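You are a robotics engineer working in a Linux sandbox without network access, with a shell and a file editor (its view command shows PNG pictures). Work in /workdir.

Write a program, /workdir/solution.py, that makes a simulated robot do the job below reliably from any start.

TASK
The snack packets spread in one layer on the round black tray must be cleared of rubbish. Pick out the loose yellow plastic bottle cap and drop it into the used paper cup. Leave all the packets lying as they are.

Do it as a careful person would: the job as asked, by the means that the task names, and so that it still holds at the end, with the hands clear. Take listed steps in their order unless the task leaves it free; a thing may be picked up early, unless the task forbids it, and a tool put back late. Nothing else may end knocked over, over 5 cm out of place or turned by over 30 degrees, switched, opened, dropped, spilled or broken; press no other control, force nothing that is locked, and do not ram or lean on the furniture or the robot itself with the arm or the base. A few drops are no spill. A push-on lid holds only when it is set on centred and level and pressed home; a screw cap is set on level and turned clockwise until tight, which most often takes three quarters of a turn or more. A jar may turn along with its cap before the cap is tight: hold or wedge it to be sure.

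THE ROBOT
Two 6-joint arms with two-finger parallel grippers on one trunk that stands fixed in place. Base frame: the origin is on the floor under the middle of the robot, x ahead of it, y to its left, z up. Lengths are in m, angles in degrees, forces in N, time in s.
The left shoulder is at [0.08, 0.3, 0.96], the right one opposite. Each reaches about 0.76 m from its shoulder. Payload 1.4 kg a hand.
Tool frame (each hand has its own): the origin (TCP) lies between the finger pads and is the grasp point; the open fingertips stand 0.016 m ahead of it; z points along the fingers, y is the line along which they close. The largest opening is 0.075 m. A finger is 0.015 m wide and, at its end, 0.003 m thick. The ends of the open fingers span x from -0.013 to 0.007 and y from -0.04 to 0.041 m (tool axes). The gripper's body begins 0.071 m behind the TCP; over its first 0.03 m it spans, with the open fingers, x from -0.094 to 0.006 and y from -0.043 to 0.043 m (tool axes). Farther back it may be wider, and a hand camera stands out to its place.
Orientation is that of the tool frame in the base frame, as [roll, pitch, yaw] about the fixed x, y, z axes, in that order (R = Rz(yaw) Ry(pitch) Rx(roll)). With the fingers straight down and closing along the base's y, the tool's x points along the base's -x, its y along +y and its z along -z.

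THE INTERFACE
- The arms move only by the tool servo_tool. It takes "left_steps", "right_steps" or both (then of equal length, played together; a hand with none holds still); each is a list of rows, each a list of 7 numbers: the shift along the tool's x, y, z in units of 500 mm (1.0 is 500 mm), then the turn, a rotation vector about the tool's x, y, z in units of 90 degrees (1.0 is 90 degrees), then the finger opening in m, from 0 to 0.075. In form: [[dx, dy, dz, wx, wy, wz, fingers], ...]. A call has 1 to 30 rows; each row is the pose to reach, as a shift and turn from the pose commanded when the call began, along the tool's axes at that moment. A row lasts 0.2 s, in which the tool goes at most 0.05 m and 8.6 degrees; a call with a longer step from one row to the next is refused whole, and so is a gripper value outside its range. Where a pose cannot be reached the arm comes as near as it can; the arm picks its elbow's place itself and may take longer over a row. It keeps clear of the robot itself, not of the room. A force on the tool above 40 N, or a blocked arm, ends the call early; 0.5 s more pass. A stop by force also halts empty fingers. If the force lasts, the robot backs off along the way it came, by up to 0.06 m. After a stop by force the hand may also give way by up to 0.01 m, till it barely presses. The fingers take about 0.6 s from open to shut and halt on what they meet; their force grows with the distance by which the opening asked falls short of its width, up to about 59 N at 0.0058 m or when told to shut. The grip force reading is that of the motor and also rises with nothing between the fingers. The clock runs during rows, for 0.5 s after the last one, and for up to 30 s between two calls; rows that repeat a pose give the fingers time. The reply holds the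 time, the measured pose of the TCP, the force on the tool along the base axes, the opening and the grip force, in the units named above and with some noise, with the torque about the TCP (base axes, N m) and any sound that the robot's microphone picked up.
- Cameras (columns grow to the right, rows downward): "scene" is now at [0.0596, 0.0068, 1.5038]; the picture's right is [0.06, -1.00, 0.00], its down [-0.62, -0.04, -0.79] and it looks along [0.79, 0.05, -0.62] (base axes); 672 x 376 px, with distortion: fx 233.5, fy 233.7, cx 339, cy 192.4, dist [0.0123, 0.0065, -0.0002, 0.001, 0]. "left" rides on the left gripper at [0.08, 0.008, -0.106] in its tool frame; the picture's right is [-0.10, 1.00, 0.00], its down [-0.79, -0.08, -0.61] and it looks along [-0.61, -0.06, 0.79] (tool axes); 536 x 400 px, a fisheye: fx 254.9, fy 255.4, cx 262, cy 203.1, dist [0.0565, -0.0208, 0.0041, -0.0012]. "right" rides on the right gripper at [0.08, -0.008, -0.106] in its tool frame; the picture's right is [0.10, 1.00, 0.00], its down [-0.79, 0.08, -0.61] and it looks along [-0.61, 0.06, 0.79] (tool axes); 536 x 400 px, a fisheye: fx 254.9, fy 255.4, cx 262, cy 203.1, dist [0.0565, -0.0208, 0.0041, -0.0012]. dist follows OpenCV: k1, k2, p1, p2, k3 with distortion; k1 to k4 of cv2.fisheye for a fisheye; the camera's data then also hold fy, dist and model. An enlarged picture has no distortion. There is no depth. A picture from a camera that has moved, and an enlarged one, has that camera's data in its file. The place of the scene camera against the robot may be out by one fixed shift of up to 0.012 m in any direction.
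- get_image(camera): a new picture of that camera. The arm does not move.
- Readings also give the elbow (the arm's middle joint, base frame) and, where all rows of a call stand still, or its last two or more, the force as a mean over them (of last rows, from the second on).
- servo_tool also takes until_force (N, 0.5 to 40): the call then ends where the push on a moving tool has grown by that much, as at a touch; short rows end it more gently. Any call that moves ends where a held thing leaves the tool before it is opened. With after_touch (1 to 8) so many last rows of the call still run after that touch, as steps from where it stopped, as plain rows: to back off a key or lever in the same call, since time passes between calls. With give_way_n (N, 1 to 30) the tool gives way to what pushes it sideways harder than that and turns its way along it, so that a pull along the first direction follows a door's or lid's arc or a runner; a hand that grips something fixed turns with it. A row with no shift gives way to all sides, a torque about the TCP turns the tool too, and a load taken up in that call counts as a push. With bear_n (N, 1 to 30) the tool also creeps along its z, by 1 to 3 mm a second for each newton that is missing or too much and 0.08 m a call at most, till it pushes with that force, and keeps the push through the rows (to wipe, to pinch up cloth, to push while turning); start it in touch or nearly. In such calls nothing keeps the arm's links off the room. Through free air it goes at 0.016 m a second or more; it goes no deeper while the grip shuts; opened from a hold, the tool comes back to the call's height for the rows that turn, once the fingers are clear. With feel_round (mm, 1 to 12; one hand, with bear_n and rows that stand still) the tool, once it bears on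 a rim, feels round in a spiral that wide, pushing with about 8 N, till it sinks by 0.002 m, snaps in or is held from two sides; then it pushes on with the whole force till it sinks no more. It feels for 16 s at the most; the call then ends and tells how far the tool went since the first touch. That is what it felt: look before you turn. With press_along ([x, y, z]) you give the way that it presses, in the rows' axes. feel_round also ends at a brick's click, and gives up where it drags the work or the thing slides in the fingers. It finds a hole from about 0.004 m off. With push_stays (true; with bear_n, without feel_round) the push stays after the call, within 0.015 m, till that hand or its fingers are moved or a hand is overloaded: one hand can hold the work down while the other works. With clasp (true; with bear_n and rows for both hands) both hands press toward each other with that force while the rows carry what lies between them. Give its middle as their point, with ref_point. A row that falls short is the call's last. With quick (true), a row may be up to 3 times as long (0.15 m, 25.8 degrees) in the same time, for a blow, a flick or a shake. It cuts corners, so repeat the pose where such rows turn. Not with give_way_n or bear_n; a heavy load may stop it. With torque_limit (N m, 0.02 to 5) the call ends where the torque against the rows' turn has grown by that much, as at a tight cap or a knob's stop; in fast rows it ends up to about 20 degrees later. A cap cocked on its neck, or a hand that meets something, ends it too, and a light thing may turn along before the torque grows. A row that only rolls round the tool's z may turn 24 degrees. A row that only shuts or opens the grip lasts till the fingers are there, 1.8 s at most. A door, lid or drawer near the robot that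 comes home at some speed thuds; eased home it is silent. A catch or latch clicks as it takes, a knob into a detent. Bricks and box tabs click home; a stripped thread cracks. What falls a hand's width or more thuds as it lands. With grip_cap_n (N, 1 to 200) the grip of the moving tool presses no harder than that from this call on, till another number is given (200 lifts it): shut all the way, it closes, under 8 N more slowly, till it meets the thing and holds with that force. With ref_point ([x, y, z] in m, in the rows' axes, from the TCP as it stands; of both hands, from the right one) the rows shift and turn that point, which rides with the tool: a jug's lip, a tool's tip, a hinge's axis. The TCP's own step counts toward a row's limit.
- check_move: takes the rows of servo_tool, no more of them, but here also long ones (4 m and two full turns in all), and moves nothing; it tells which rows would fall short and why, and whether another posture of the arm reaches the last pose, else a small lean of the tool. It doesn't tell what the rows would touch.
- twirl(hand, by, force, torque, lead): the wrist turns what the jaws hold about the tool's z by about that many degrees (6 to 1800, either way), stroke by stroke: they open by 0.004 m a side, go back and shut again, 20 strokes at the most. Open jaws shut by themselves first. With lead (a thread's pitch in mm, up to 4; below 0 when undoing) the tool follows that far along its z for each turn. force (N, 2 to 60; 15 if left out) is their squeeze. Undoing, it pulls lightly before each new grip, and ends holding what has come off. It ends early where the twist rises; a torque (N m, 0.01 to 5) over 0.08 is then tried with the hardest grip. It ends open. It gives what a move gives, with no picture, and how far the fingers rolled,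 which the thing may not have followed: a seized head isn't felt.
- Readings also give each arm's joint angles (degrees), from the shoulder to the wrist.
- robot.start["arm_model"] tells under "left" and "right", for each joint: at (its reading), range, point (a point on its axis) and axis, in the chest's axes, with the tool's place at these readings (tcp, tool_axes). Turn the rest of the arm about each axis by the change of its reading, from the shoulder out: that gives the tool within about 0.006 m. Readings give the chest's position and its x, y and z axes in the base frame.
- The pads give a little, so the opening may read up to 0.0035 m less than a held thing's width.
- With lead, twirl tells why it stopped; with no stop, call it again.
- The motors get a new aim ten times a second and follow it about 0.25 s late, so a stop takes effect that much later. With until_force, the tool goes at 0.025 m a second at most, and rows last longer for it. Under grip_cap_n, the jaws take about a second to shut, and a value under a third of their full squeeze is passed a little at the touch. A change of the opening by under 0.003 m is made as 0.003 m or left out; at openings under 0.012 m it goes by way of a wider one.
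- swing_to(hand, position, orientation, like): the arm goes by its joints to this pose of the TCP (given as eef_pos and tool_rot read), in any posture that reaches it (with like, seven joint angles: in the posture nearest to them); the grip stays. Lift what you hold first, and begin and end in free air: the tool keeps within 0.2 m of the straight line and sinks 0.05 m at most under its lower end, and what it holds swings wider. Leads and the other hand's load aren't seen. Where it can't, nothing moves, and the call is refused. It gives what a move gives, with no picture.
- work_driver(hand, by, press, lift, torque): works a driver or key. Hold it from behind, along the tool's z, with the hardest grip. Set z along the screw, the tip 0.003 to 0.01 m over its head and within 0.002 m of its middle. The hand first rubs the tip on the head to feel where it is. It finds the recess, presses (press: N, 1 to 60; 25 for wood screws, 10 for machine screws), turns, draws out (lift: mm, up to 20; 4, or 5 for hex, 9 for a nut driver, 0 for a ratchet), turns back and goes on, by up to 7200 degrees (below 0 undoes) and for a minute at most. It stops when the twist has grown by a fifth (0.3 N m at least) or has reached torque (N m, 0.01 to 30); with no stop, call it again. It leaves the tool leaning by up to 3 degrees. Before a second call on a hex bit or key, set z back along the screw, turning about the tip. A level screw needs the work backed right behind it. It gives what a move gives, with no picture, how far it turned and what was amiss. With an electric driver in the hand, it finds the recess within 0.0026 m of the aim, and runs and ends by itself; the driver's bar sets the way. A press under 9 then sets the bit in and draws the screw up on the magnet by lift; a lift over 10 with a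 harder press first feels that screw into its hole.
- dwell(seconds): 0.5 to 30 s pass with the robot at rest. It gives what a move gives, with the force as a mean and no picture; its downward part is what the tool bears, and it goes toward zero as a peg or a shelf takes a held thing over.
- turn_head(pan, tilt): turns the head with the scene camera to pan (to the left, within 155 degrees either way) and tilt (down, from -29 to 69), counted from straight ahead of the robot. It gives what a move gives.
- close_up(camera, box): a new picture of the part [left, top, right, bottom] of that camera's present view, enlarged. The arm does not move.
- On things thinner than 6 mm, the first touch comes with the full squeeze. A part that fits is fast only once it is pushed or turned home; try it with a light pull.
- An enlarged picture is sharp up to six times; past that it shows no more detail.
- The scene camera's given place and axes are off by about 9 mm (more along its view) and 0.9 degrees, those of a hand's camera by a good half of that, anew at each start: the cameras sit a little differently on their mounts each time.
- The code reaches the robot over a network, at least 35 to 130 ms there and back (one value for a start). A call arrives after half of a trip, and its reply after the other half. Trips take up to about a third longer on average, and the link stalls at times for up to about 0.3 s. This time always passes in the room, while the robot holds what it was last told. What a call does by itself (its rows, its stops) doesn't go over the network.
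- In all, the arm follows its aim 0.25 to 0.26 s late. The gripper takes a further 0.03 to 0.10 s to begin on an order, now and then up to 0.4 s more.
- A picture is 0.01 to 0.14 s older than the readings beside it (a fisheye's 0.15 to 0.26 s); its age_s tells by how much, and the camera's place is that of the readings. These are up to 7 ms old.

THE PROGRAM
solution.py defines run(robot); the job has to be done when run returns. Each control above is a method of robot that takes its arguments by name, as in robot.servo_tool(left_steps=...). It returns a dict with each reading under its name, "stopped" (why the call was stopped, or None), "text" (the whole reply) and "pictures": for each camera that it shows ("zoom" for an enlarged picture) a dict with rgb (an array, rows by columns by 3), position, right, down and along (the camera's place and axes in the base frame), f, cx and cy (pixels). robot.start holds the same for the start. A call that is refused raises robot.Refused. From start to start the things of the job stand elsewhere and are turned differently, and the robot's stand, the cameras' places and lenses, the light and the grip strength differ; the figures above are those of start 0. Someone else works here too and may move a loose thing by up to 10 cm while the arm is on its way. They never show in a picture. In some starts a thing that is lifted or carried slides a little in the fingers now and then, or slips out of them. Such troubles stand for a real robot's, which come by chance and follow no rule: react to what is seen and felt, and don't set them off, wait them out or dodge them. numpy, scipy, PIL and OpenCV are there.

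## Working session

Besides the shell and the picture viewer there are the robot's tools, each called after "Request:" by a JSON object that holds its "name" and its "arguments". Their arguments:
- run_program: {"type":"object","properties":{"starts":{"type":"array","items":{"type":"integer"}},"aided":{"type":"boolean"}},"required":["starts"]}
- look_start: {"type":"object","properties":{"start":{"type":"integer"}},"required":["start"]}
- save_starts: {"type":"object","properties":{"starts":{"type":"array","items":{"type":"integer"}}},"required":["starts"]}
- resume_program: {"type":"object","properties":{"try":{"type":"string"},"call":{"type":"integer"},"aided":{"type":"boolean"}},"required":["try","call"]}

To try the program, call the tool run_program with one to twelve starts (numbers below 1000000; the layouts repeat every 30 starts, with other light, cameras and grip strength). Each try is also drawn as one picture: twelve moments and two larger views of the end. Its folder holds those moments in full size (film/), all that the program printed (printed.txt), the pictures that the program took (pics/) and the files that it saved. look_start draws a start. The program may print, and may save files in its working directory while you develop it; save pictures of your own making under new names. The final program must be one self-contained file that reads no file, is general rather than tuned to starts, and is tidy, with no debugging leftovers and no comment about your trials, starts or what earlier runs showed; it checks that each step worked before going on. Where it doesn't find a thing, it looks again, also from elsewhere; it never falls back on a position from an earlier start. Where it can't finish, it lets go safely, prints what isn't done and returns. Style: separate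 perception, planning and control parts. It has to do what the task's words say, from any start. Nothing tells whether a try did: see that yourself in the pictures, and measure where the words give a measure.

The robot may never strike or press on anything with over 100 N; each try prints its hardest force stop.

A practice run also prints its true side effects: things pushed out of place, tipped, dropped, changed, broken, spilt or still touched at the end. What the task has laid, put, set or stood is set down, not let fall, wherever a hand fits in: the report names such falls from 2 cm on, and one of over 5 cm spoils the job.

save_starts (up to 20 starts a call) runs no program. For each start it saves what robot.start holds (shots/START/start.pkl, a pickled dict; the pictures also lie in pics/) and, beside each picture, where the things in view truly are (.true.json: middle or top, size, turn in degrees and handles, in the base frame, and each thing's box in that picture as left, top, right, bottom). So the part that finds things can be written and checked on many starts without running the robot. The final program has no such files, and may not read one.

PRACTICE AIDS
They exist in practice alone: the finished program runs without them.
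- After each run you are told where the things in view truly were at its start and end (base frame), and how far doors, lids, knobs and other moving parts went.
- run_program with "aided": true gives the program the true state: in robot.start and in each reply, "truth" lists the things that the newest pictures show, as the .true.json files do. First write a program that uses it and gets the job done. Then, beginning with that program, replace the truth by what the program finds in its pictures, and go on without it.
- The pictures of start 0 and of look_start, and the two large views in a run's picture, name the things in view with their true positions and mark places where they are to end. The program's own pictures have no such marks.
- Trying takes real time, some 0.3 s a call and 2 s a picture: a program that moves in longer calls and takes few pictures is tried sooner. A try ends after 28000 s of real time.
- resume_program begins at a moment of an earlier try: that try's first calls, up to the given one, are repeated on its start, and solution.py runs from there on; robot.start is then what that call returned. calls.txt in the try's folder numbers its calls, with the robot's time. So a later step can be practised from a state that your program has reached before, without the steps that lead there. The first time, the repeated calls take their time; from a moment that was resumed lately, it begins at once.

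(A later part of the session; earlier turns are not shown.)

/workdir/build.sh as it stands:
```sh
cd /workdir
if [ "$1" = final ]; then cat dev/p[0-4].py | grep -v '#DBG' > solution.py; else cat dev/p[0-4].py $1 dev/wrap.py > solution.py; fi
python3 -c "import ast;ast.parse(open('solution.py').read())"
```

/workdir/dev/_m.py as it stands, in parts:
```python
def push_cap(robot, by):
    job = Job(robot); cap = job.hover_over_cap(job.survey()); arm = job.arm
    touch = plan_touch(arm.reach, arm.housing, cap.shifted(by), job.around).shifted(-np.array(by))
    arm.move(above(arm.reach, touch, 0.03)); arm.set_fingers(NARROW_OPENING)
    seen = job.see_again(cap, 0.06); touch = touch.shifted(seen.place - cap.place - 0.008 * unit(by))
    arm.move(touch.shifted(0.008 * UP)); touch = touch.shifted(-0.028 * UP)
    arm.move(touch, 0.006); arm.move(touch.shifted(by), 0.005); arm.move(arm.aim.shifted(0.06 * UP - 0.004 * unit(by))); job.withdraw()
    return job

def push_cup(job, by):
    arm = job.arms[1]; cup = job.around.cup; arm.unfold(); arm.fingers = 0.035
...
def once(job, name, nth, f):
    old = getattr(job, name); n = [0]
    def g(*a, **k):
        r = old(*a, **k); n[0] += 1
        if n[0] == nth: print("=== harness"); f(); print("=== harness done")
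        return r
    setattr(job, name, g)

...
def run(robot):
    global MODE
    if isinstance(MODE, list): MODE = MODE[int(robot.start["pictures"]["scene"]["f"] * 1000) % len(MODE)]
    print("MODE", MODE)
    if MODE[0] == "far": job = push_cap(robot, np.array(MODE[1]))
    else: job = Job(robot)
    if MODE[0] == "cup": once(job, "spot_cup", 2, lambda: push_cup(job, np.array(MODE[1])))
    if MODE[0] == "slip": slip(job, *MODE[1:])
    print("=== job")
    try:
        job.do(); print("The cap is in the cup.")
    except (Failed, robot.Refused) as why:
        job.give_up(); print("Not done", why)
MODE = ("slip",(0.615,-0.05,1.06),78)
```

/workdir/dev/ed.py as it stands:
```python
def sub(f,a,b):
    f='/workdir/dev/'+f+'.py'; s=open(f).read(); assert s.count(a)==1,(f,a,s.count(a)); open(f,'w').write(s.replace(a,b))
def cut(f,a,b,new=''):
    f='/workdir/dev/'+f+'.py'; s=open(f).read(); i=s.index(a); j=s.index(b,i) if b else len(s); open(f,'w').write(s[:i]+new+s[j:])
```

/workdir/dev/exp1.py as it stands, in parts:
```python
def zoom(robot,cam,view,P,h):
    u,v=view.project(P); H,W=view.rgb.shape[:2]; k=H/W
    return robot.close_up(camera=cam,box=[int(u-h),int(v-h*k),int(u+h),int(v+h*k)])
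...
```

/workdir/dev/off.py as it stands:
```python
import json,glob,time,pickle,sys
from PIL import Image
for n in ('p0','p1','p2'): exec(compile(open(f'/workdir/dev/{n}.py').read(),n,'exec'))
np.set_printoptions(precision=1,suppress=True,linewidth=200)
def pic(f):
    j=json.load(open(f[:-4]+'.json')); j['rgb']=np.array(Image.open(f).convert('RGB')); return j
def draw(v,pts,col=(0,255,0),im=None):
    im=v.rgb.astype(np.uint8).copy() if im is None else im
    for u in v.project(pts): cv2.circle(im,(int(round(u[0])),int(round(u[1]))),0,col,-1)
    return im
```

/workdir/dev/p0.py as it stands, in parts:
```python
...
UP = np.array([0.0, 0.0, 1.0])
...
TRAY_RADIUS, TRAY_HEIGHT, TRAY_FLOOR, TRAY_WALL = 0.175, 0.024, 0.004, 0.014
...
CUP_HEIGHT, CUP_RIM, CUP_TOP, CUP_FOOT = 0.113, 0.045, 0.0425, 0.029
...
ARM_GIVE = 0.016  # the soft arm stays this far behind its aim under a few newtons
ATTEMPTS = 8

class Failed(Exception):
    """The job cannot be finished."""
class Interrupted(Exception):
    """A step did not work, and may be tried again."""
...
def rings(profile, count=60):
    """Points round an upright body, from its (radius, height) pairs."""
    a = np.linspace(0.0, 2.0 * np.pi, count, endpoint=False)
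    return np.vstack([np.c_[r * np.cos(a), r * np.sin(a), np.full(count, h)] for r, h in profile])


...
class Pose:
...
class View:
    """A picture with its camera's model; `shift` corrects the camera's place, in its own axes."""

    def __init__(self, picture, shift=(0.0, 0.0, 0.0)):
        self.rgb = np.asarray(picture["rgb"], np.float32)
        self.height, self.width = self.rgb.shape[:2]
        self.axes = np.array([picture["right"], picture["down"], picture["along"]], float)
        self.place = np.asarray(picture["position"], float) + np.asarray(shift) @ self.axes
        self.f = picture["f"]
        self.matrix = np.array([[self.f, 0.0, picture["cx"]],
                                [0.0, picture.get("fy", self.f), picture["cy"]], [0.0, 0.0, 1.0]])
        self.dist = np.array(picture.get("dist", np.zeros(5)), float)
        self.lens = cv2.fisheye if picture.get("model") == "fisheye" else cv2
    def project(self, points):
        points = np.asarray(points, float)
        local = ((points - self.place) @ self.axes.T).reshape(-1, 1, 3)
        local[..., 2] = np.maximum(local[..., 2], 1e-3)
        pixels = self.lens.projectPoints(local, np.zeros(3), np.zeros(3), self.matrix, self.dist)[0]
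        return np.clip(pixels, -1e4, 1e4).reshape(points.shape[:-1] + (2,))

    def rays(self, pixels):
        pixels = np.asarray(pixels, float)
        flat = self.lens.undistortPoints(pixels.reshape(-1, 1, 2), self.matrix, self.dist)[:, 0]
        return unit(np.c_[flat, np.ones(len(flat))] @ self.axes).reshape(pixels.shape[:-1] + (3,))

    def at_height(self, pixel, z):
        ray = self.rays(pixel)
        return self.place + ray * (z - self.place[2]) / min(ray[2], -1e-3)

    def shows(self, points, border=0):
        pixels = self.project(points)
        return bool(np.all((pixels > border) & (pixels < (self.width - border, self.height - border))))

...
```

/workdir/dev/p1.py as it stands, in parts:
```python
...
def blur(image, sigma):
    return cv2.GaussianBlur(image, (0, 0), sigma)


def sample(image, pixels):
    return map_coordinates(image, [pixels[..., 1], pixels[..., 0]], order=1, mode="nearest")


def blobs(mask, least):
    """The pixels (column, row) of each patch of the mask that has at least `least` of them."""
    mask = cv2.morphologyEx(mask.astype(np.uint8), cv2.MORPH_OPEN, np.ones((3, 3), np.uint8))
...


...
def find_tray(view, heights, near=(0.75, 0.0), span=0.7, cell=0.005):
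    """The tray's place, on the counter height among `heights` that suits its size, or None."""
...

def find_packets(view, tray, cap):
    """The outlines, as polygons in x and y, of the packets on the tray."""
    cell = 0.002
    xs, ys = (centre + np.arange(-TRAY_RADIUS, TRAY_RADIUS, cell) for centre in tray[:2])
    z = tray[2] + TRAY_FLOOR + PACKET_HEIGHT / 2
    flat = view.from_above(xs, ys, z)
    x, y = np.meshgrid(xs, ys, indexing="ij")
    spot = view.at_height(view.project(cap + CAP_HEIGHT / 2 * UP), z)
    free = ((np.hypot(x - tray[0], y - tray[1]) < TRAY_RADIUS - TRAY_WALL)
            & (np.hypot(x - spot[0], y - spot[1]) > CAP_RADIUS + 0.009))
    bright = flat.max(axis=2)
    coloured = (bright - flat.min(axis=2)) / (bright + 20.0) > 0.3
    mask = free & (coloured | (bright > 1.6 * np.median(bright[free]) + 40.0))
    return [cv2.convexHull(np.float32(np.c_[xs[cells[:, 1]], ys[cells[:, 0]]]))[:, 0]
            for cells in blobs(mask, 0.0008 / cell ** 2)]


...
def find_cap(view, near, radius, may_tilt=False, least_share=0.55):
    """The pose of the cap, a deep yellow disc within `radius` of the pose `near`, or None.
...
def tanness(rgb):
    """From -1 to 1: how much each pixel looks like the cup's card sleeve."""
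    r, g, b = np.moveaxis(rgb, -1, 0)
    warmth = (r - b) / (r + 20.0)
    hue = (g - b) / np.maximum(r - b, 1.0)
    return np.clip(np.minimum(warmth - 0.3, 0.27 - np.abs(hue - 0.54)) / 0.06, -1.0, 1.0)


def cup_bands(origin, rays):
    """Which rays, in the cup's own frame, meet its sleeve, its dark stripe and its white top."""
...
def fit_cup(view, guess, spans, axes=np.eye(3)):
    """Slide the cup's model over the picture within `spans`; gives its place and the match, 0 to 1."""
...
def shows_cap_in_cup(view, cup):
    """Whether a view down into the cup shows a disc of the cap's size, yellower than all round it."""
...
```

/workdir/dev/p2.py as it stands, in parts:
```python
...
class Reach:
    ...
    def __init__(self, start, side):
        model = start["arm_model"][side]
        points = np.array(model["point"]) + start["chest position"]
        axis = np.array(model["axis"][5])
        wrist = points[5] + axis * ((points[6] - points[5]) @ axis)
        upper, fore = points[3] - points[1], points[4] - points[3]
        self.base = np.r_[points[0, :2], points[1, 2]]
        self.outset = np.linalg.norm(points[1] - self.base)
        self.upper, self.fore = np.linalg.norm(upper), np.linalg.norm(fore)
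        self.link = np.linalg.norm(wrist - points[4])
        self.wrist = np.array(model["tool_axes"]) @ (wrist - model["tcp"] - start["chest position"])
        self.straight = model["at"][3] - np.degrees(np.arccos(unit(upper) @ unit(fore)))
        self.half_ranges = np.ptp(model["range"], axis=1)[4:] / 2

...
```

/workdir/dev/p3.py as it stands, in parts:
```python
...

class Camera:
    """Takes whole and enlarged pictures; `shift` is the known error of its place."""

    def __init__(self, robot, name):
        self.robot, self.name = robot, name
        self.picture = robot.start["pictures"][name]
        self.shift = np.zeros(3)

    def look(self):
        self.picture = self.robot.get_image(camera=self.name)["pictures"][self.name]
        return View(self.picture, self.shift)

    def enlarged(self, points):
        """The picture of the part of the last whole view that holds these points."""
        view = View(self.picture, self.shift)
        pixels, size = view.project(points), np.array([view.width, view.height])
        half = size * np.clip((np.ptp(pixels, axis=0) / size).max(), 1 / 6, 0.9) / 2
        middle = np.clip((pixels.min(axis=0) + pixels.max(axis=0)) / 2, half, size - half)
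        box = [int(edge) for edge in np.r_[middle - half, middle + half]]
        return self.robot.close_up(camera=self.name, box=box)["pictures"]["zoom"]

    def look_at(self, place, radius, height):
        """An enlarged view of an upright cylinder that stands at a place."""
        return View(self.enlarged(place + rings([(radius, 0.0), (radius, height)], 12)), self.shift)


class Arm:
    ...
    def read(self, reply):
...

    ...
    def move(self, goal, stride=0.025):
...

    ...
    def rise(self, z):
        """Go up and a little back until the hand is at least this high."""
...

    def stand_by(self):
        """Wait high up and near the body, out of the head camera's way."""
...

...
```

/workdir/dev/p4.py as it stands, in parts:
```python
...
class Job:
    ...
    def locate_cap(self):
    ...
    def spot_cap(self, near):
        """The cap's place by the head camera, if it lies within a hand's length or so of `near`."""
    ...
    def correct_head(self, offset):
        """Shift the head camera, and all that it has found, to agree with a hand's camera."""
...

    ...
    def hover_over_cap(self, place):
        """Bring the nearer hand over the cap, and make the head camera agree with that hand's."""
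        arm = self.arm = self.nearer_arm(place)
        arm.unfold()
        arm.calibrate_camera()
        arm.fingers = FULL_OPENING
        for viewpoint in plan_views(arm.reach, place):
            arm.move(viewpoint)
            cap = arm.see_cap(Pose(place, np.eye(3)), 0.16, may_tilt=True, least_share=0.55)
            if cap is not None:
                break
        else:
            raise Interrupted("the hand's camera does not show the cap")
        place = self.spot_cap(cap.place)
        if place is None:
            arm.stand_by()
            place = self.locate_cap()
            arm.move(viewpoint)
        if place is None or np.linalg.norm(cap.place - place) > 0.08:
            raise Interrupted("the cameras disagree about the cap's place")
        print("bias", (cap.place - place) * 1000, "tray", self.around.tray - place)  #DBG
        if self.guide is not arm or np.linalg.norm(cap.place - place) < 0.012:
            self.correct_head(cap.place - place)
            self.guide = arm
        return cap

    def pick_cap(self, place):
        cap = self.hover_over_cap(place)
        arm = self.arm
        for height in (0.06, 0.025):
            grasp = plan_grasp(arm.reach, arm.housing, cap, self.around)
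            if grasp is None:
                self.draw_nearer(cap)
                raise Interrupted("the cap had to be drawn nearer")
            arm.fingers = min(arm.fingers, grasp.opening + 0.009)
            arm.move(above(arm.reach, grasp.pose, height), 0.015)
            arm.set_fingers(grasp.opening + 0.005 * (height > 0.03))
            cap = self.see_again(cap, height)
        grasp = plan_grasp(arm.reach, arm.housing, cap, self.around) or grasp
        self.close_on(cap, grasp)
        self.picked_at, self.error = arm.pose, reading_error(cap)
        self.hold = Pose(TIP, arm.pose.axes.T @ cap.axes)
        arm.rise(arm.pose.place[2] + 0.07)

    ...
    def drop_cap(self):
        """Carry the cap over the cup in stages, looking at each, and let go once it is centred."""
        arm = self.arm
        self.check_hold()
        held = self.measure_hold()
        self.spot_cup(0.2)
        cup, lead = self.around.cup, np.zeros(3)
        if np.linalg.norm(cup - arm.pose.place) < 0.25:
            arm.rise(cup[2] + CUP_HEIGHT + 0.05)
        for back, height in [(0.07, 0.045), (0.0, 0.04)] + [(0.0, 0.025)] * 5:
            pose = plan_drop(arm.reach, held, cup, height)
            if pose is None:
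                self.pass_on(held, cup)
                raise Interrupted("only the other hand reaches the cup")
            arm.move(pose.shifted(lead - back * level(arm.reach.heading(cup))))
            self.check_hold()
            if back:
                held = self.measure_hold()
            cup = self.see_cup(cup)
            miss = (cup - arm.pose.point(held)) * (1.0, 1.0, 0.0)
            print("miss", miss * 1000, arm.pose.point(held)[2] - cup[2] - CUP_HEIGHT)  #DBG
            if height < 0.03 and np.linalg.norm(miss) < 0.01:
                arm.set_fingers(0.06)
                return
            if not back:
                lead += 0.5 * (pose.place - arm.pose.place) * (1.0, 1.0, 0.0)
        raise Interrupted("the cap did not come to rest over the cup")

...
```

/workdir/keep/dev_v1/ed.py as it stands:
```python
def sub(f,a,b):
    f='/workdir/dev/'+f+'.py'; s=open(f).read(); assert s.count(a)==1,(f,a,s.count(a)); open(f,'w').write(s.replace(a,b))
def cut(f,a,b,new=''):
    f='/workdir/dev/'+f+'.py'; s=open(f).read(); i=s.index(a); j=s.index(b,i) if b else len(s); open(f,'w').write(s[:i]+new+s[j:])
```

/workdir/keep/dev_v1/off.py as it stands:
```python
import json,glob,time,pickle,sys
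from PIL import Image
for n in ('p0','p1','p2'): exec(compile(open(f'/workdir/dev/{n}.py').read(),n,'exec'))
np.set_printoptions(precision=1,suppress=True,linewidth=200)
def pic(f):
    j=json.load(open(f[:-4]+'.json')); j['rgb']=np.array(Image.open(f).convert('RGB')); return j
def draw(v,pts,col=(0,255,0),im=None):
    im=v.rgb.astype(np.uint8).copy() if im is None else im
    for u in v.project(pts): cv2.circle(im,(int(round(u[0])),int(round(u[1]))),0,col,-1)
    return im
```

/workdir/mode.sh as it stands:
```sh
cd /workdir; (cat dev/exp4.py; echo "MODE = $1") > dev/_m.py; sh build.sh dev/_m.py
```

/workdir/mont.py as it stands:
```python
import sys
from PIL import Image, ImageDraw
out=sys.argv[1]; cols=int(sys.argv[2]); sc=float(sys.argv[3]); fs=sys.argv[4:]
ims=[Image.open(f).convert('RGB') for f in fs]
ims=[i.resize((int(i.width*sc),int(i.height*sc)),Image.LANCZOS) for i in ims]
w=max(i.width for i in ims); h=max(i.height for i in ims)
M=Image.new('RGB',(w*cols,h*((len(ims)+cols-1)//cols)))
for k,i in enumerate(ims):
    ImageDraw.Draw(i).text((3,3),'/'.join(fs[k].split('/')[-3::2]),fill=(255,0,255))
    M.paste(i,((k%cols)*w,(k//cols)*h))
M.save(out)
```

```bash
cd /workdir && cat > dev/t21.py <<'E'
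exec(open('/workdir/dev/off.py').read())
np.set_printoptions(precision=3)
for f in sorted(glob.glob('runs/023_*/pics/006_zoom.png'))+['runs/023_start33003/pics/007_zoom.png']:
    v=View(pic(f)); out=[]
    z=float([l for l in open(f.split('/pics')[0]+'/log.txt') if l.startswith('head cup [')][0].strip(' ]\n').split()[-1])
    for pixels in blobs(tanness(blur(v.rgb, 0.8)) > 0.0, 1e-4 * v.f ** 2):
        g = v.at_height(pixels.mean(axis=0), z + CUP_HEIGHT / 2) - CUP_HEIGHT / 2 * UP
        if 0.35 < g[0] < 1.2 and abs(g[1]) < 0.9:
            p,m=fit_cup(v,g,(0.04,0.03,0)); out.append((len(pixels),round(float(m),2)))
    print(f,round(v.f),out)
E
python3 dev/t21.py; python3 mont.py /tmp/m.png 2 1.0 runs/023_start33003/pics/00[67]_zoom.png
```

```text
runs/023_start120008/pics/006_zoom.png 394 [(101, 0.04), (48, 0.0), (23, 0.01), (267, 0.85), (736, 0.04), (358, 0.03), (672, 0.02), (206, 0.86), (438, 0.14)]
runs/023_start15016/pics/006_zoom.png 344 [(93, 0.05), (87, 0.0), (125, 0.0), (731, 0.03), (728, 0.02), (15, 0.01), (27, 0.03), (27, 0.02), (204, 0.88), (295, 0.06), (157, 0.88), (387, 0.11)]
runs/023_start240009/pics/006_zoom.png 381 [(80, 0.03), (46, 0.0), (214, 0.8), (212, 0.01), (188, 0.01), (597, 0.01), (157, 0.8), (384, 0.01), (398, 0.17)]
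runs/023_start306/pics/006_zoom.png 351 [(101, 0.04), (89, 0.01), (20, 0.0), (240, 0.02), (21, 0.02), (15, 0.03), (249, 0.04), (236, 0.95), (306, 0.04), (188, 0.94), (362, 0.03), (18, 0.02), (310, 0.02), (433, 0.13)]
runs/023_start33003/pics/006_zoom.png 387 [(19, 0.01), (50, 0.39), (118, 0.02), (123, 0.04), (299, 0.01), (46, 0.39), (269, 0.24), (183, 0.09)]
runs/023_start450010/pics/006_zoom.png 376 [(94, 0.04), (44, 0.0), (25, 0.02), (229, 0.87), (18, 0.02), (23, 0.04), (335, 0.04), (240, 0.02), (644, 0.02), (174, 0.89), (369, 0.03), (411, 0.14)]
runs/023_start4513/pics/006_zoom.png 345 [(86, 0.05), (85, 0.02), (190, 0.02), (123, 0.03), (31, 0.02), (180, 0.85), (182, 0.07), (132, 0.85), (291, 0.04), (356, 0.07), (363, 0.14)]
runs/023_start60007/pics/006_zoom.png 383 [(110, 0.04), (232, 0.0), (107, 0.0), (308, 0.95), (1122, 0.01), (1106, 0.01), (352, 0.05), (246, 0.95), (489, 0.13)]
runs/023_start720011/pics/006_zoom.png 393 [(91, 0.04), (42, 0.0), (246, 0.85), (277, 0.03), (638, 0.02), (200, 0.05), (196, 0.85), (410, 0.05), (419, 0.18)]
runs/023_start9014/pics/006_zoom.png 354 [(75, 0.04), (45, 0.0), (135, 0.01), (244, 0.93), (304, 0.06), (554, 0.02), (588, 0.02), (188, 0.93), (392, 0.13)]
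runs/023_start912/pics/006_zoom.png 355 [(102, 0.06), (59, 0.0), (126, 0.0), (236, 0.89), (117, 0.12), (123, 0.0), (15, 0.06), (176, 0.89), (75, 0.09), (420, 0.13), (303, 0.24), (295, 0.23)]
runs/023_start990015/pics/006_zoom.png 402 [(86, 0.03), (42, 0.0), (281, 0.9), (48, 0.03), (592, 0.02), (211, 0.03), (600, 0.04), (221, 0.9), (399, 0.14)]
runs/023_start33003/pics/007_zoom.png 939 [(285, 0.03), (298, 0.0), (674, 0.81), (616, 0.03), (489, 0.05), (122, 0.03), (559, 0.82), (184, 0.02), (1419, 0.1), (1106, 0.01), (1102, 0.0)]
```

View /tmp/m.png

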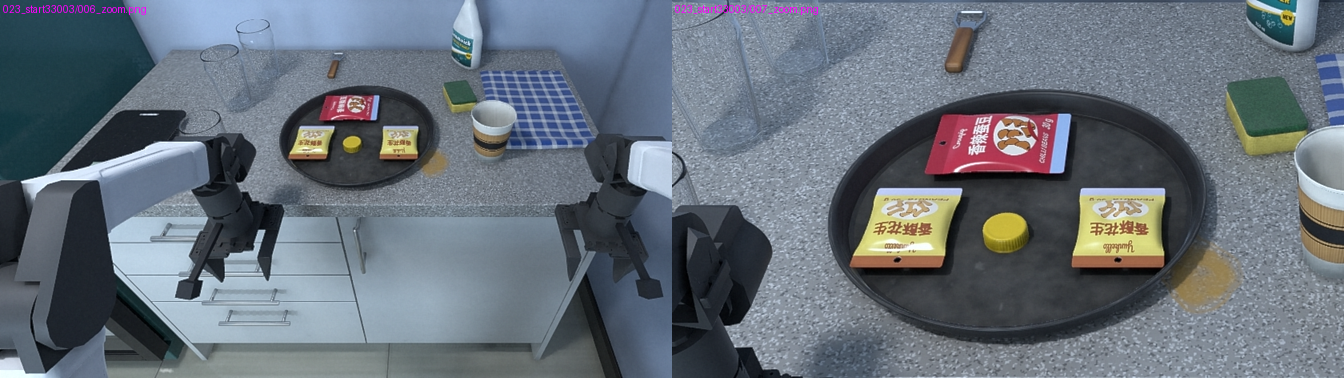

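```bash
cd /workdir && cat > dev/t22.py <<'E'
exec(open('/workdir/dev/off.py').read())
import os,re
np.set_printoptions(precision=2)
def wh(c):
    r,g,b=c.T; return np.array([np.median((r-b)/(r+20)),np.median((g-b)/np.maximum(r-b,1))])
def counter(v,tray):
    P=tray+rings([(TRAY_RADIUS+0.03,0),(TRAY_RADIUS+0.05,0),(TRAY_RADIUS+0.07,0)])
    px=v.project(P); ok=np.all((px>0)&(px<(v.width,v.height)),axis=1)
    im=blur(v.rgb,1.5); c=np.stack([sample(im[...,k],px[ok]) for k in range(3)],1)+1
    c=c[c.min(axis=1)>20]
    return np.median(c/c.mean(axis=1,keepdims=True),axis=0)
def sleeve(v,cup,spans):
    p,m=fit_cup(v,cup,spans)
    px=np.mgrid[0:v.width,0:v.height].reshape(2,-1).T
    s,_,t=cup_bands(v.place-p,v.rays(px)); return v.rgb[px[s,1],px[s,0]],m
seen=set(); rows=[]
for d in sorted(glob.glob('runs/01[0-9]_*')+glob.glob('runs/02[0-3]_*')):
    s=int(d.split('start')[1])
    if s in seen or not d.startswith(('runs/010','runs/011','runs/023')): continue
    seen.add(s); L=s%30; off=np.array([-0.05*(L in(6,12,13,14,16)),-0.05*(L==12),0])
    tray=np.array([.733,.14,.91])+off; cup=np.array([.67,-.15,.91])+off
    v=View(pic(d+'/pics/002_scene.png')); c=counter(v,tray)
    zs=[View(pic(f)) for f in sorted(glob.glob(d+'/pics/*zoom.png'))]; zs=[z for z in zs if z.place[2]>1.3 and z.shows(cup+0.05*UP,40)]
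    z=max(zs,key=lambda z:z.f); sl,m=sleeve(z,cup,(.04,.03,0))
    ls=sorted(glob.glob(d+'/pics/*_left.png')); h=View(pic(ls[2])); ch=counter(h,tray)
    sh,mh=sleeve(View(pic(ls[-2])),cup,(.035,.035,.025))
    rows.append((c[0]/c[2],f'{s:7d} head {c} {wh(sl)} -> {wh(sl/c)} m{m:.2f} | hand {ch} {wh(sh)} -> {wh(sh/ch)} m{mh:.2f}'))
for r in sorted(rows): print(r[1])
E
python3 dev/t22.py
```

```text
  33003 head [0.92 1.   1.08] [0.32 0.62] -> [0.4  0.56] m0.64 | hand [0.98 0.98 1.03] [0.37 0.52] -> [0.39 0.56] m0.98
     10 head [0.97 1.01 1.01] [0.39 0.59] -> [0.41 0.54] m0.88 | hand [1. 1. 1.] [0.39 0.55] -> [0.39 0.55] m0.96
      9 head [0.98 1.01 1.01] [0.37 0.61] -> [0.38 0.57] m0.86 | hand [1.04 0.98 0.98] [0.37 0.52] -> [0.34 0.58] m0.91
     19 head [0.99 0.99 1.02] [0.39 0.56] -> [0.4  0.56] m0.90 | hand [0.99 0.99 1.03] [0.39 0.54] -> [0.4  0.55] m0.93
 240009 head [1.01 1.01 0.99] [0.4  0.61] -> [0.39 0.59] m0.96 | hand [1.02 1.01 0.98] [0.39 0.59] -> [0.37 0.58] m0.93
 990015 head [1.01 1.   0.99] [0.44 0.56] -> [0.44 0.56] m0.97 | hand [0.98 0.99 1.02] [0.41 0.52] -> [0.43 0.53] m0.96
   9014 head [1.02 0.99 1.  ] [0.45 0.55] -> [0.44 0.57] m0.97 | hand [1.03 0.99 0.98] [0.46 0.5 ] -> [0.44 0.54] m0.99
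     18 head [1.01 1.   0.99] [0.44 0.56] -> [0.43 0.56] m0.96 | hand [0.98 1.01 1.02] [0.41 0.57] -> [0.42 0.54] m0.99
   1023 head [1.01 1.01 0.98] [0.44 0.56] -> [0.42 0.55] m0.96 | hand [1.02 1.   0.97] [0.44 0.51] -> [0.42 0.52] m0.96
 720011 head [1.01 1.01 0.98] [0.42 0.6 ] -> [0.41 0.59] m0.93 | hand [1.04 1.01 0.96] [0.43 0.57] -> [0.39 0.58] m0.97
   4513 head [1.01 1.01 0.98] [0.41 0.58] -> [0.39 0.57] m0.93 | hand [1.03 1.01 0.96] [0.43 0.57] -> [0.4  0.56] m0.98
  15016 head [1.02 0.99 0.98] [0.43 0.51] -> [0.41 0.54] m0.94 | hand [0.98 1.01 1.01] [0.41 0.58] -> [0.42 0.54] m0.97
      8 head [1.02 1.01 0.97] [0.44 0.58] -> [0.41 0.57] m0.96 | hand [1.01 1.01 0.98] [0.42 0.6 ] -> [0.41 0.57] m0.99
 450010 head [1.03 1.   0.97] [0.42 0.55] -> [0.4  0.56] m0.96 | hand [1.04 1.   0.96] [0.42 0.53] -> [0.38 0.56] m0.92
     17 head [1.04 0.98 0.98] [0.46 0.46] -> [0.44 0.52] m0.94 | hand [1.04 0.98 0.98] [0.42 0.49] -> [0.39 0.54] m0.96
     16 head [1.02 1.01 0.97] [0.45 0.58] -> [0.42 0.58] m0.96 | hand [1.   1.01 0.99] [0.43 0.61] -> [0.43 0.58] m1.00
 120008 head [1.03 1.   0.97] [0.42 0.56] -> [0.39 0.57] m0.97 | hand [1.01 1.01 0.98] [0.4  0.56] -> [0.38 0.56] m0.96
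     15 head [1.04 1.   0.97] [0.4  0.56] -> [0.37 0.59] m0.94 | hand [1.04 0.99 0.97] [0.39 0.54] -> [0.35 0.59] m0.99
    912 head [1.04 1.   0.96] [0.44 0.53] -> [0.41 0.55] m0.97 | hand [1.01 1.   0.99] [0.39 0.55] -> [0.38 0.56] m0.97
     30 head [1.05 0.98 0.97] [0.44 0.52] -> [0.4 0.6] m0.98 | hand [1.04 0.99 0.97] [0.43 0.52] -> [0.4  0.57] m0.95
    306 head [1.04 1.01 0.95] [0.46 0.52] -> [0.42 0.52] m0.97 | hand [1.01 1.   0.99] [0.44 0.51] -> [0.43 0.52] m0.96
    122 head [1.06 0.99 0.94] [0.47 0.51] -> [0.41 0.56] m0.96 | hand [1.05 0.99 0.96] [0.44 0.51] -> [0.41 0.55] m0.97
     14 head [1.07 0.99 0.94] [0.47 0.5 ] -> [0.41 0.57] m0.96 | hand [0.97 1.01 1.02] [0.38 0.58] -> [0.41 0.55] m0.98
  60007 head [1.06 1.01 0.93] [0.48 0.53] -> [0.42 0.55] m0.94 | hand [1.05 1.01 0.93] [0.44 0.54] -> [0.38 0.55] m0.90
  77405 head [1.07 0.99 0.94] [0.47 0.47] -> [0.41 0.53] m0.96 | hand [1.07 0.99 0.94] [0.46 0.49] -> [0.4  0.54] m0.98
     61 head [1.09 1.   0.91] [0.5  0.54] -> [0.41 0.61] m0.95 | hand [0.98 1.02 1.  ] [0.42 0.62] -> [0.43 0.56] m0.95
     13 head [1.11 1.   0.9 ] [0.5 0.5] -> [0.4  0.56] m0.97 | hand [1.11 0.99 0.9 ] [0.49 0.49] -> [0.39 0.58] m0.98
   5044 head [1.11 1.   0.89] [0.5 0.5] -> [0.41 0.55] m0.93 | hand [1.1  1.01 0.89] [0.48 0.52] -> [0.4  0.56] m0.98
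```

```bash
cd /workdir && python3 - <<'E'
exec(open('dev/ed.py').read())
sub('p0','''    """A picture with its camera's model; `shift` corrects the camera's place, in its own axes."""

    def __init__(self, picture, shift=(0.0, 0.0, 0.0)):
        self.rgb = np.asarray(picture["rgb"], np.float32)''','''    """A picture with its camera's model.

    `shift` corrects the camera's place, in its own axes; the colour `cast` is taken out.
    """

    def __init__(self, picture, shift=(0.0, 0.0, 0.0), cast=(1.0, 1.0, 1.0)):
        self.rgb = np.float32(picture["rgb"]) / np.float32(cast)''')
sub('p1','def find_packets(','''def find_cast(view, tray):
    """The picture's colour cast, from the grey counter round the tray."""
    pixels = view.project(tray + rings([(TRAY_RADIUS + beside, 0.0) for beside in (0.03, 0.05, 0.07)]))
    pixels = pixels[np.all((pixels >= 0) & (pixels < (view.width, view.height)), axis=1)].astype(int)
    colours = blur(view.rgb, 1.5)[pixels[:, 1], pixels[:, 0]]
    colours = colours[colours.min(axis=1) > np.maximum(20.0, 0.6 * colours.max(axis=1))]
    if len(colours) < 30:
        return np.ones(3)
    return np.median(colours / colours.mean(axis=1, keepdims=True), axis=0)


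def find_packets(''')
sub('p1','warmth - 0.3, 0.27','warmth - 0.24, 0.27')
cut('p3','class Camera:','    def enlarged','''class Camera:
    """Takes whole and enlarged pictures, corrected for its known errors of place and colour."""

    def __init__(self, robot, name):
        self.robot, self.name = robot, name
        self.picture = robot.start["pictures"][name]
        self.shift, self.cast = np.zeros(3), np.ones(3)

    def look(self):
        self.picture = self.robot.get_image(camera=self.name)["pictures"][self.name]
        return View(self.picture, self.shift, self.cast)

    def balance(self, tray):
        """Learn the colour cast from the last whole view."""
        self.cast = find_cast(View(self.picture, self.shift), tray)
        print("cast", self.cast)  #DBG

''')
sub('p3','12)), self.shift)','12)), self.shift, self.cast)')
sub('p4','''                continue
            view = self.head.look_at(tray''','''                continue
            self.head.balance(tray)
            view = self.head.look_at(tray''')
sub('p4','''least_share=0.55)
            if cap is not None:''','''least_share=0.55)
            arm.camera.balance(self.around.tray)
            if cap is not None:''')
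sub('p4','[(0.07, 0.045), (0.0, 0.04)] + [(0.0, 0.025)] * 5','[(0.07, 0.045), (0.0, 0.042)] + [(0.0, DROP_HEIGHT)] * 5')
sub('p4','if height < 0.03 and np','if height == DROP_HEIGHT and np')
sub('p0','ATTEMPTS = 8','DROP_HEIGHT = 0.032  # of the cap\'s middle over the rim; the arm may sag by half of it\nATTEMPTS = 8')
E
cat > dev/t23.py <<'E'
exec(open('/workdir/dev/off.py').read())
from multiprocessing import Pool
np.set_printoptions(precision=1)
def one(d):
    s=int(d.split('start')[1]); L=s%30; off=np.array([-0.05*(L in(6,12,13,14,16)),-0.05*(L==12),0])
    cup=np.array([.67,-.15,.91])+off; out=f'{s:6d}'
    for k in ((.93,1,1.07),(1,1,1),(1.07,1,.93)):
        def P(f):
            p=pic(f); p['rgb']=np.clip(p['rgb']*np.array(k),0,255).astype(np.uint8); return p
        w=View(P(d+'/pics/002_scene.png')); tray=find_tray(w,np.arange(0.7,1.1,0.008)); c=find_cast(w,tray)
        z=View(P(d+'/pics/003_zoom.png'),cast=c); cap=find_cap(z,Pose(tray,np.eye(3)),TRAY_RADIUS+.05)
        h=cap.place[2]-TRAY_FLOOR; v=View(P(d+'/pics/006_zoom.png'),cast=c); good,bad=[0],[0]
        for pixels in blobs(tanness(blur(v.rgb, 0.8)) > 0.0, 1e-4 * v.f ** 2):
            g = v.at_height(pixels.mean(axis=0), h + CUP_HEIGHT / 2) - CUP_HEIGHT / 2 * UP
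            if 0.35 < g[0] < 1.2 and abs(g[1]) < 0.9:
                p,m=fit_cup(v,g,(0.04,0.03,0)); (good if np.linalg.norm(p-cup)<.06 else bad).append(m)
        out+=f' | cap {cap.dbg[0]:.2f} {cap.dbg[1]:.2f} cup {max(good):.2f}/{max(bad):.2f}'
    return out
with Pool(4) as p: print('\n'.join(p.map(one,sorted(glob.glob('runs/023_*')))))
E
time python3 dev/t23.py
```

```text
120008 | cap 1.00 0.61 cup 0.90/0.15 | cap 1.00 0.61 cup 0.89/0.15 | cap 1.00 0.61 cup 0.90/0.15
 15016 | cap 0.99 0.60 cup 0.95/0.13 | cap 0.99 0.59 cup 0.95/0.13 | cap 0.99 0.60 cup 0.95/0.14
240009 | cap 1.00 0.62 cup 0.90/0.15 | cap 1.00 0.61 cup 0.91/0.15 | cap 1.00 0.61 cup 0.90/0.15
   306 | cap 1.00 0.61 cup 0.95/0.15 | cap 1.00 0.61 cup 0.94/0.14 | cap 1.00 0.61 cup 0.94/0.15
 33003 | cap 1.00 0.59 cup 0.94/0.14 | cap 1.00 0.59 cup 0.94/0.14 | cap 1.00 0.59 cup 0.94/0.14
450010 | cap 1.00 0.60 cup 0.94/0.15 | cap 1.00 0.60 cup 0.95/0.15 | cap 1.00 0.60 cup 0.94/0.14
  4513 | cap 0.99 0.60 cup 0.90/0.14 | cap 0.99 0.59 cup 0.90/0.14 | cap 0.99 0.60 cup 0.91/0.14
 60007 | cap 1.00 0.60 cup 0.94/0.15 | cap 1.00 0.60 cup 0.94/0.15 | cap 1.00 0.61 cup 0.94/0.15
720011 | cap 1.00 0.63 cup 0.91/0.15 | cap 1.00 0.63 cup 0.91/0.15 | cap 1.00 0.63 cup 0.91/0.15
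  9014 | cap 1.00 0.62 cup 0.96/0.14 | cap 1.00 0.62 cup 0.97/0.15 | cap 1.00 0.62 cup 0.96/0.14
   912 | cap 1.00 0.61 cup 0.93/0.21 | cap 1.00 0.61 cup 0.93/0.29 | cap 0.99 0.61 cup 0.93/0.30
990015 | cap 1.00 0.60 cup 0.96/0.16 | cap 1.00 0.60 cup 0.96/0.16 | cap 1.00 0.60 cup 0.96/0.16
real	0m21.457s
user	0m40.717s
sys	0m0.554s
```

```bash
cd /workdir && cat > dev/t24.py <<'E'
exec(open('/workdir/dev/off.py').read())
from multiprocessing import Pool
import io,contextlib
np.set_printoptions(precision=0)
def one(d):
    s=int(d.split('start')[1]); L=s%30; off=np.array([-0.05*(L in(6,12,13,14,16)),-0.05*(L==12),0])
    out=f'{s:6d}'; log=open(d+'/log.txt').read().split('\n')
    num=lambda l:np.array(l[l.index('[')+1:l.index(']')].split(),float)
    caps=[num(l) for l in log if l.startswith('cap [')]; cups=[num(l) for l in log if l.startswith('cup [')]; hc=[num(l) for l in log if l.startswith('head cup [')][-1]
    zs=[f for f in sorted(glob.glob(d+'/pics/*zoom.png')) if pic(f)['position'][2]<1.3][2:]
    ls=sorted(glob.glob(d+'/pics/*_left.png'))
    for k in ((.65,.7,.75),(1,1,1),(1.39,1.3,1.21)):
        def P(f):
            p=pic(f); p['rgb']=np.clip(p['rgb']*np.array(k),0,255).astype(np.uint8); return p
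        near=Pose(caps[0]+(.01,.01,-.01),np.eye(3)); tray=caps[0]+(.04,-.01,0)
        c0=find_cap(View(P(zs[0])),near,.05,True); c=find_cast(View(P(ls[2])),tray)
        c3=find_cap(View(P(zs[3]),cast=c),c0,.05,False,.7) if c0 else None
        p,m=fit_cup(View(P(ls[-1]),cast=c),cups[-1],(.035,.035,.025))
        b=io.StringIO()
        with contextlib.redirect_stdout(b): shows_cap_in_cup(View(P(sorted(glob.glob(d+'/pics/*_right.png'))[-1])),hc)
        sc=lambda c: f'{c.dbg[0]+2*c.dbg[1]:.2f}' if c else 'NONE'
        out+=f' | {sc(c0)} {sc(c3)} cup {m:.2f} {(p-cups[-1])*1000} in {float(b.getvalue().split()[-1]):.2f}'
    return out
with Pool(4) as p: print('\n'.join(p.map(one,sorted(glob.glob('runs/023_*')))))
E
time python3 dev/t24.py
```

```text
120008 | 2.23 2.00 cup 0.92 [-0. -5.  0.] in 0.27 | 2.23 2.08 cup 0.94 [-1. -5. -0.] in 0.26 | 2.21 2.12 cup 0.94 [-2. -4. -0.] in 0.24
 15016 | 2.21 2.03 cup 0.95 [-11.   3.   2.] in 0.20 | 2.23 2.11 cup 0.95 [-11.   3.   2.] in 0.18 | 2.23 2.17 cup 0.94 [-11.   5.   2.] in 0.17
240009 | 2.27 2.04 cup 0.94 [ 7. -7.  0.] in 0.25 | 2.27 2.12 cup 0.96 [ 4. -6.  1.] in 0.24 | 2.25 2.18 cup 0.96 [ 4. -6.  1.] in 0.22
   306 | 2.19 2.11 cup 0.97 [6. 1. 1.] in 0.19 | 2.19 2.17 cup 0.94 [6. 2. 0.] in 0.18 | 2.17 2.21 cup 0.90 [ 9. -0. -1.] in 0.17
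 33003 | 2.20 2.00 cup 0.89 [-7.  7. -4.] in 0.23 | 2.22 2.08 cup 0.92 [-6.  6. -4.] in 0.23 | 2.20 2.14 cup 0.94 [-7.  7. -4.] in 0.22
450010 | 2.16 1.94 cup 0.92 [-1.  3.  2.] in 0.24 | 2.18 2.02 cup 0.94 [-2.  4.  2.] in 0.23 | 2.17 2.06 cup 0.94 [-2.  4.  2.] in 0.21
  4513 | 2.25 2.08 cup 0.98 [ 2.  2. -6.] in 0.23 | 2.22 2.13 cup 0.99 [-0.  3. -6.] in 0.22 | 2.22 2.20 cup 0.99 [ 2.  2. -7.] in 0.21
 60007 | 2.19 1.86 cup 0.92 [ 8. -0.  2.] in 0.32 | 2.19 1.92 cup 0.93 [ 8. -0.  2.] in 0.36 | 2.17 2.00 cup 0.94 [ 8. -1.  2.] in 0.31
720011 | 2.27 2.08 cup 0.95 [  6. -10.   5.] in 0.24 | 2.27 2.16 cup 0.96 [ 5. -9.  5.] in 0.22 | 2.25 2.20 cup 0.96 [  6. -10.   5.] in 0.21
  9014 | 2.21 2.17 cup 0.94 [ 9. -3. -1.] in 0.20 | 2.21 2.23 cup 0.93 [ 9. -2. -1.] in 0.18 | 2.19 2.29 cup 0.93 [10. -3. -1.] in 0.18
   912 | 2.13 1.98 cup 0.91 [-4. 12. -5.] in 0.21 | 2.17 2.04 cup 0.93 [-5. 12. -5.] in 0.21 | 2.20 2.09 cup 0.94 [-5. 12. -5.] in 0.19
990015 | 2.21 2.00 cup 0.98 [ 3. -1.  3.] in 0.20 | 2.21 2.08 cup 0.98 [ 3. -1.  3.] in 0.19 | 2.21 2.14 cup 0.98 [ 2. -1.  3.] in 0.18
real	0m12.304s
user	0m23.669s
sys	0m0.392s
```

```bash
cd /workdir && python3 - <<'E'
exec(open('dev/ed.py').read())
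cut('p4','''        place = self.spot_cap(cap.place)
''','    def pick_cap','''        now = self.spot_cap(cap.place)
        if now is None:
            arm.stand_by()
            now = self.locate_cap()
            arm.move(viewpoint)
        if now is None or np.linalg.norm(now - place) > 0.03 or np.linalg.norm(cap.place - now) > 0.08:
            raise Interrupted("the cap is no longer where it was")
        print("bias", (cap.place - now) * 1000, "tray", self.around.tray - now)  #DBG
        if self.guide is not arm or np.linalg.norm(cap.place - now) < 0.012:
            self.correct_head(cap.place - now)
            self.guide = arm
        return cap

''')
sub('p4','''        if np.linalg.norm(cup - arm.pose.place) < 0.25:
            arm.rise(''','''        arm.rise(''')
E
sh mode.sh '("slip",(0.655,0.14,0.99),48)'
```

```text
(no output)
```

Request:
{"name": "run_program", "arguments": {"starts": [43,48,49,60,62], "aided": true}}

```text
start 43: the program ran to its end; ended at 119 s after 104 calls; force stops 0; side effects: none; picture: runs/024_start43/film.png
truly, at the start (base frame, m): lid middle [0.64, 0.15, 0.921], turned 0.0 degrees; used paper cup middle [0.62, -0.15, 0.967], turned 0.0 degrees; peanut packet middle [0.641, 0.238, 0.928], turned 90.0 degrees; peanut packet middle [0.641, 0.045, 0.928], turned 90.0 degrees; bean packet middle [0.768, 0.172, 0.928], turned 1.0 degrees; tumbler middle [0.62, 0.45, 0.956], turned 0.0 degrees; round tray middle [0.683, 0.14, 0.922], turned 0.0 degrees; kitchen scale tare button middle [0.564, 0.595, 0.929], slid to -0.0 (shut 0.0, open 0.002); top counter drawer middle [0.725, 0.47, 0.778], slid to 0.0 (shut 0.0, open 0.475); tea towel middle [0.8, -0.287, 0.913], its own corners [[0.967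, -0.401, 0.911], [0.965, -0.396, 0.913], [0.958, -0.397, 0.914], [0.954, -0.397, 0.916]], 26% lying open; kitchen scale middle [0.65, 0.65, 0.919], turned -90.0 degrees; counter cupboard door middle [0.527, -0.109, 0.51], turned to 0.0 degrees (shut 0.0, open 94.0); pint glass middle [0.8, 0.46, 0.985], turned 0.0 degrees; second counter drawer middle [0.725, 0.47, 0.635], slid to 0.0 (shut 0.0, open 0.475)
truly, at the end (base frame, m): lid middle [0.628, -0.155, 0.923], turned -11.0 degrees; used paper cup middle [0.621, -0.151, 0.967], turned -1.0 degrees; peanut packet middle [0.642, 0.238, 0.928], turned 90.0 degrees; peanut packet middle [0.642, 0.045, 0.928], turned 90.0 degrees; bean packet middle [0.769, 0.172, 0.928], turned 1.0 degrees; tumbler middle [0.62, 0.45, 0.956], turned 0.0 degrees; round tray middle [0.684, 0.14, 0.922], turned 0.0 degrees; kitchen scale tare button middle [0.564, 0.595, 0.929], slid to -0.0 (shut 0.0, open 0.002); pint glass middle [0.8, 0.46, 0.985], turned 0.0 degrees; tea towel middle [0.8, -0.287, 0.913], its own corners [[0.967, -0.401, 0.911], [0.965, -0.396, 0.913], [0.958, -0.397, 0.914], [0.954, -0.397, 0.916]], 26% lying open
truly, parts that move: kitchen scale tare button slides from 0 (shut) to 2 (open) mm: -0 at the start, -0 to -0 on the way, -0 at the end; top counter drawer slides from 0 (shut) to 475 (open) mm: 0 at the start, 0 to 0 on the way, 0 at the end; counter cupboard door turns from 0 (shut) to 94 (open) degrees: 0 at the start, 0 to 0 on the way, 0 at the end; second counter drawer slides from 0 (shut) to 475 (open) mm: 0 at the start, 0 to 0 on the way, 0 at the end; spray bottle trigger turns from 0 (shut) to 20 (open) degrees: -0 at the start, -0 to -0 on the way, -0 at the end
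The cap is in the cup.

start 48: the program ran to its end; ended at 121 s after 100 calls; force stops 0; side effects: none; picture: runs/024_start48/film.png
truly, at the start (base frame, m): lid middle [0.69, 0.15, 0.921], turned 0.0 degrees; used paper cup middle [0.67, -0.15, 0.967], turned 0.0 degrees; peanut packet middle [0.691, 0.238, 0.928], turned 90.0 degrees; peanut packet middle [0.691, 0.045, 0.928], turned 90.0 degrees; bean packet middle [0.818, 0.172, 0.928], turned 1.0 degrees; tumbler middle [0.67, 0.45, 0.956], turned 0.0 degrees; kitchen scale tare button middle [0.614, 0.595, 0.929], slid to -0.0 (shut 0.0, open 0.002); round tray middle [0.733, 0.14, 0.922], turned 0.0 degrees; top counter drawer middle [0.775, 0.47, 0.778], slid to 0.0 (shut 0.0, open 0.475)
truly, at the end (base frame, m): lid middle [0.676, -0.155, 0.923], turned -37.0 degrees; used paper cup middle [0.671, -0.151, 0.967], turned -1.0 degrees; peanut packet middle [0.691, 0.238, 0.928], turned 90.0 degrees; peanut packet middle [0.691, 0.045, 0.928], turned 90.0 degrees; bean packet middle [0.818, 0.172, 0.928], turned 1.0 degrees; tumbler middle [0.67, 0.45, 0.956], turned 0.0 degrees; round tray middle [0.733, 0.14, 0.922], turned 0.0 degrees
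truly, parts that move: kitchen scale tare button slides from 0 (shut) to 2 (open) mm: -0 at the start, -0 to -0 on the way, -0 at the end; top counter drawer slides from 0 (shut) to 475 (open) mm: 0 at the start, 0 to 0 on the way, 0 at the end; second counter drawer slides from 0 (shut) to 475 (open) mm: 0 at the start, 0 to 0 on the way, 0 at the end; spray bottle trigger turns from 0 (shut) to 20 (open) degrees: -0 at the start, -0 to -0 on the way, -0 at the end
The cap is in the cup.

start 49: the program ran to its end; ended at 120 s after 100 calls; force stops 0; side effects: none; picture: runs/024_start49/film.png
truly, at the start (base frame, m): lid middle [0.69, 0.15, 0.921], turned 0.0 degrees; used paper cup middle [0.67, -0.15, 0.967], turned 0.0 degrees; peanut packet middle [0.691, 0.238, 0.928], turned 90.0 degrees; peanut packet middle [0.691, 0.045, 0.928], turned 90.0 degrees; bean packet middle [0.818, 0.172, 0.928], turned 1.0 degrees; tumbler middle [0.67, 0.45, 0.956], turned 0.0 degrees; kitchen scale tare button middle [0.614, 0.595, 0.929], slid to -0.0 (shut 0.0, open 0.002); round tray middle [0.733, 0.14, 0.922], turned 0.0 degrees; top counter drawer middle [0.775, 0.47, 0.778], slid to 0.0 (shut 0.0, open 0.475)
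truly, at the end (base frame, m): lid middle [0.675, -0.156, 0.923], turned -35.0 degrees; used paper cup middle [0.671, -0.151, 0.967], turned -1.0 degrees; peanut packet middle [0.692, 0.237, 0.928], turned 90.0 degrees; peanut packet middle [0.692, 0.045, 0.928], turned 90.0 degrees; bean packet middle [0.819, 0.172, 0.928], turned 1.0 degrees; tumbler middle [0.67, 0.45, 0.956], turned 0.0 degrees; round tray middle [0.734, 0.14, 0.922], turned 0.0 degrees
truly, parts that move: kitchen scale tare button slides from 0 (shut) to 2 (open) mm: -0 at the start, -0 to -0 on the way, -0 at the end; top counter drawer slides from 0 (shut) to 475 (open) mm: 0 at the start, 0 to 0 on the way, 0 at the end; second counter drawer slides from 0 (shut) to 475 (open) mm: 0 at the start, 0 to 0 on the way, 0 at the end; spray bottle trigger turns from 0 (shut) to 20 (open) degrees: -0 at the start, -0 to -0 on the way, -0 at the end
The cap is in the cup.

start 60: the program ran to its end; ended at 127 s after 100 calls; force stops 0; side effects: none; picture: runs/024_start60/film.png
truly, at the start (base frame, m): lid middle [0.69, 0.15, 0.921], turned 0.0 degrees; used paper cup middle [0.67, -0.15, 0.967], turned 0.0 degrees; peanut packet middle [0.691, 0.238, 0.928], turned 90.0 degrees; peanut packet middle [0.691, 0.045, 0.928], turned 90.0 degrees; bean packet middle [0.818, 0.172, 0.928], turned 1.0 degrees; tumbler middle [0.67, 0.45, 0.956], turned 0.0 degrees; kitchen scale tare button middle [0.614, 0.595, 0.929], slid to -0.0 (shut 0.0, open 0.002); round tray middle [0.733, 0.14, 0.922], turned 0.0 degrees; top counter drawer middle [0.775, 0.47, 0.778], slid to 0.0 (shut 0.0, open 0.475)
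truly, at the end (base frame, m): lid middle [0.678, -0.155, 0.923], turned -25.0 degrees; used paper cup middle [0.672, -0.151, 0.967], turned -1.0 degrees; peanut packet middle [0.691, 0.238, 0.928], turned 90.0 degrees; peanut packet middle [0.691, 0.045, 0.928], turned 90.0 degrees; bean packet middle [0.819, 0.172, 0.928], turned 1.0 degrees; tumbler middle [0.67, 0.45, 0.956], turned 0.0 degrees; round tray middle [0.733, 0.14, 0.922], turned 0.0 degrees
truly, parts that move: kitchen scale tare button slides from 0 (shut) to 2 (open) mm: -0 at the start, -0 to -0 on the way, -0 at the end; top counter drawer slides from 0 (shut) to 475 (open) mm: 0 at the start, 0 to 0 on the way, 0 at the end; second counter drawer slides from 0 (shut) to 475 (open) mm: 0 at the start, 0 to 0 on the way, 0 at the end; spray bottle trigger turns from 0 (shut) to 20 (open) degrees: -0 at the start, -0 to -0 on the way, -0 at the end
The cap is in the cup.

start 62: the program ran to its end; ended at 118 s after 100 calls; force stops 0; side effects: none; picture: runs/024_start62/film.png
truly, at the start (base frame, m): lid middle [0.69, 0.15, 0.921], turned 0.0 degrees; used paper cup middle [0.67, -0.15, 0.967], turned 0.0 degrees; peanut packet middle [0.691, 0.238, 0.928], turned 90.0 degrees; peanut packet middle [0.691, 0.045, 0.928], turned 90.0 degrees; bean packet middle [0.818, 0.172, 0.928], turned 1.0 degrees; tumbler middle [0.67, 0.45, 0.956], turned 0.0 degrees; kitchen scale tare button middle [0.614, 0.595, 0.929], slid to -0.0 (shut 0.0, open 0.002); round tray middle [0.733, 0.14, 0.922], turned 0.0 degrees; top counter drawer middle [0.775, 0.47, 0.778], slid to 0.0 (shut 0.0, open 0.475)
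truly, at the end (base frame, m): lid middle [0.677, -0.154, 0.923], turned -8.0 degrees; used paper cup middle [0.671, -0.15, 0.967], turned -1.0 degrees; peanut packet middle [0.692, 0.238, 0.928], turned 90.0 degrees; peanut packet middle [0.692, 0.045, 0.928], turned 90.0 degrees; bean packet middle [0.819, 0.172, 0.928], turned 1.0 degrees; tumbler middle [0.67, 0.45, 0.956], turned 0.0 degrees; round tray middle [0.734, 0.14, 0.922], turned 0.0 degrees
truly, parts that move: kitchen scale tare button slides from 0 (shut) to 2 (open) mm: -0 at the start, -0 to -0 on the way, -0 at the end; top counter drawer slides from 0 (shut) to 475 (open) mm: 0 at the start, 0 to 0 on the way, 0 at the end; second counter drawer slides from 0 (shut) to 475 (open) mm: 0 at the start, 0 to 0 on the way, 0 at the end; spray bottle trigger turns from 0 (shut) to 20 (open) degrees: -0 at the start, -0 to -0 on the way, -0 at the end
The cap is in the cup.
```

```bash
cd /workdir && python3 - <<'E'
exec(open('dev/ed.py').read())
sub('exp4','''    return job

def push_cup''','''    old = job.survey
    def stale():
        job.survey = old; return cap.place
    job.survey = stale
    return job

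def push_cup''')
sub('exp4','''    print("=== job")''','''    if MODE[0] == "quit":
        def boom(): raise Failed("of a test")
        once(job, "see_cup", 2, boom)
    print("=== job")''')
sub('exp4','MODE[int(robot.start["pictures"]["scene"]["f"] * 1000) % len(MODE)]','MODE[int(robot.start["pictures"]["scene"]["rgb"].sum()) % len(MODE)]')
E
sh mode.sh '[("far",(0.055,-0.012,0)),("far",(-0.085,0.02,0)),("quit",)]'
```

```text
(no output)
```

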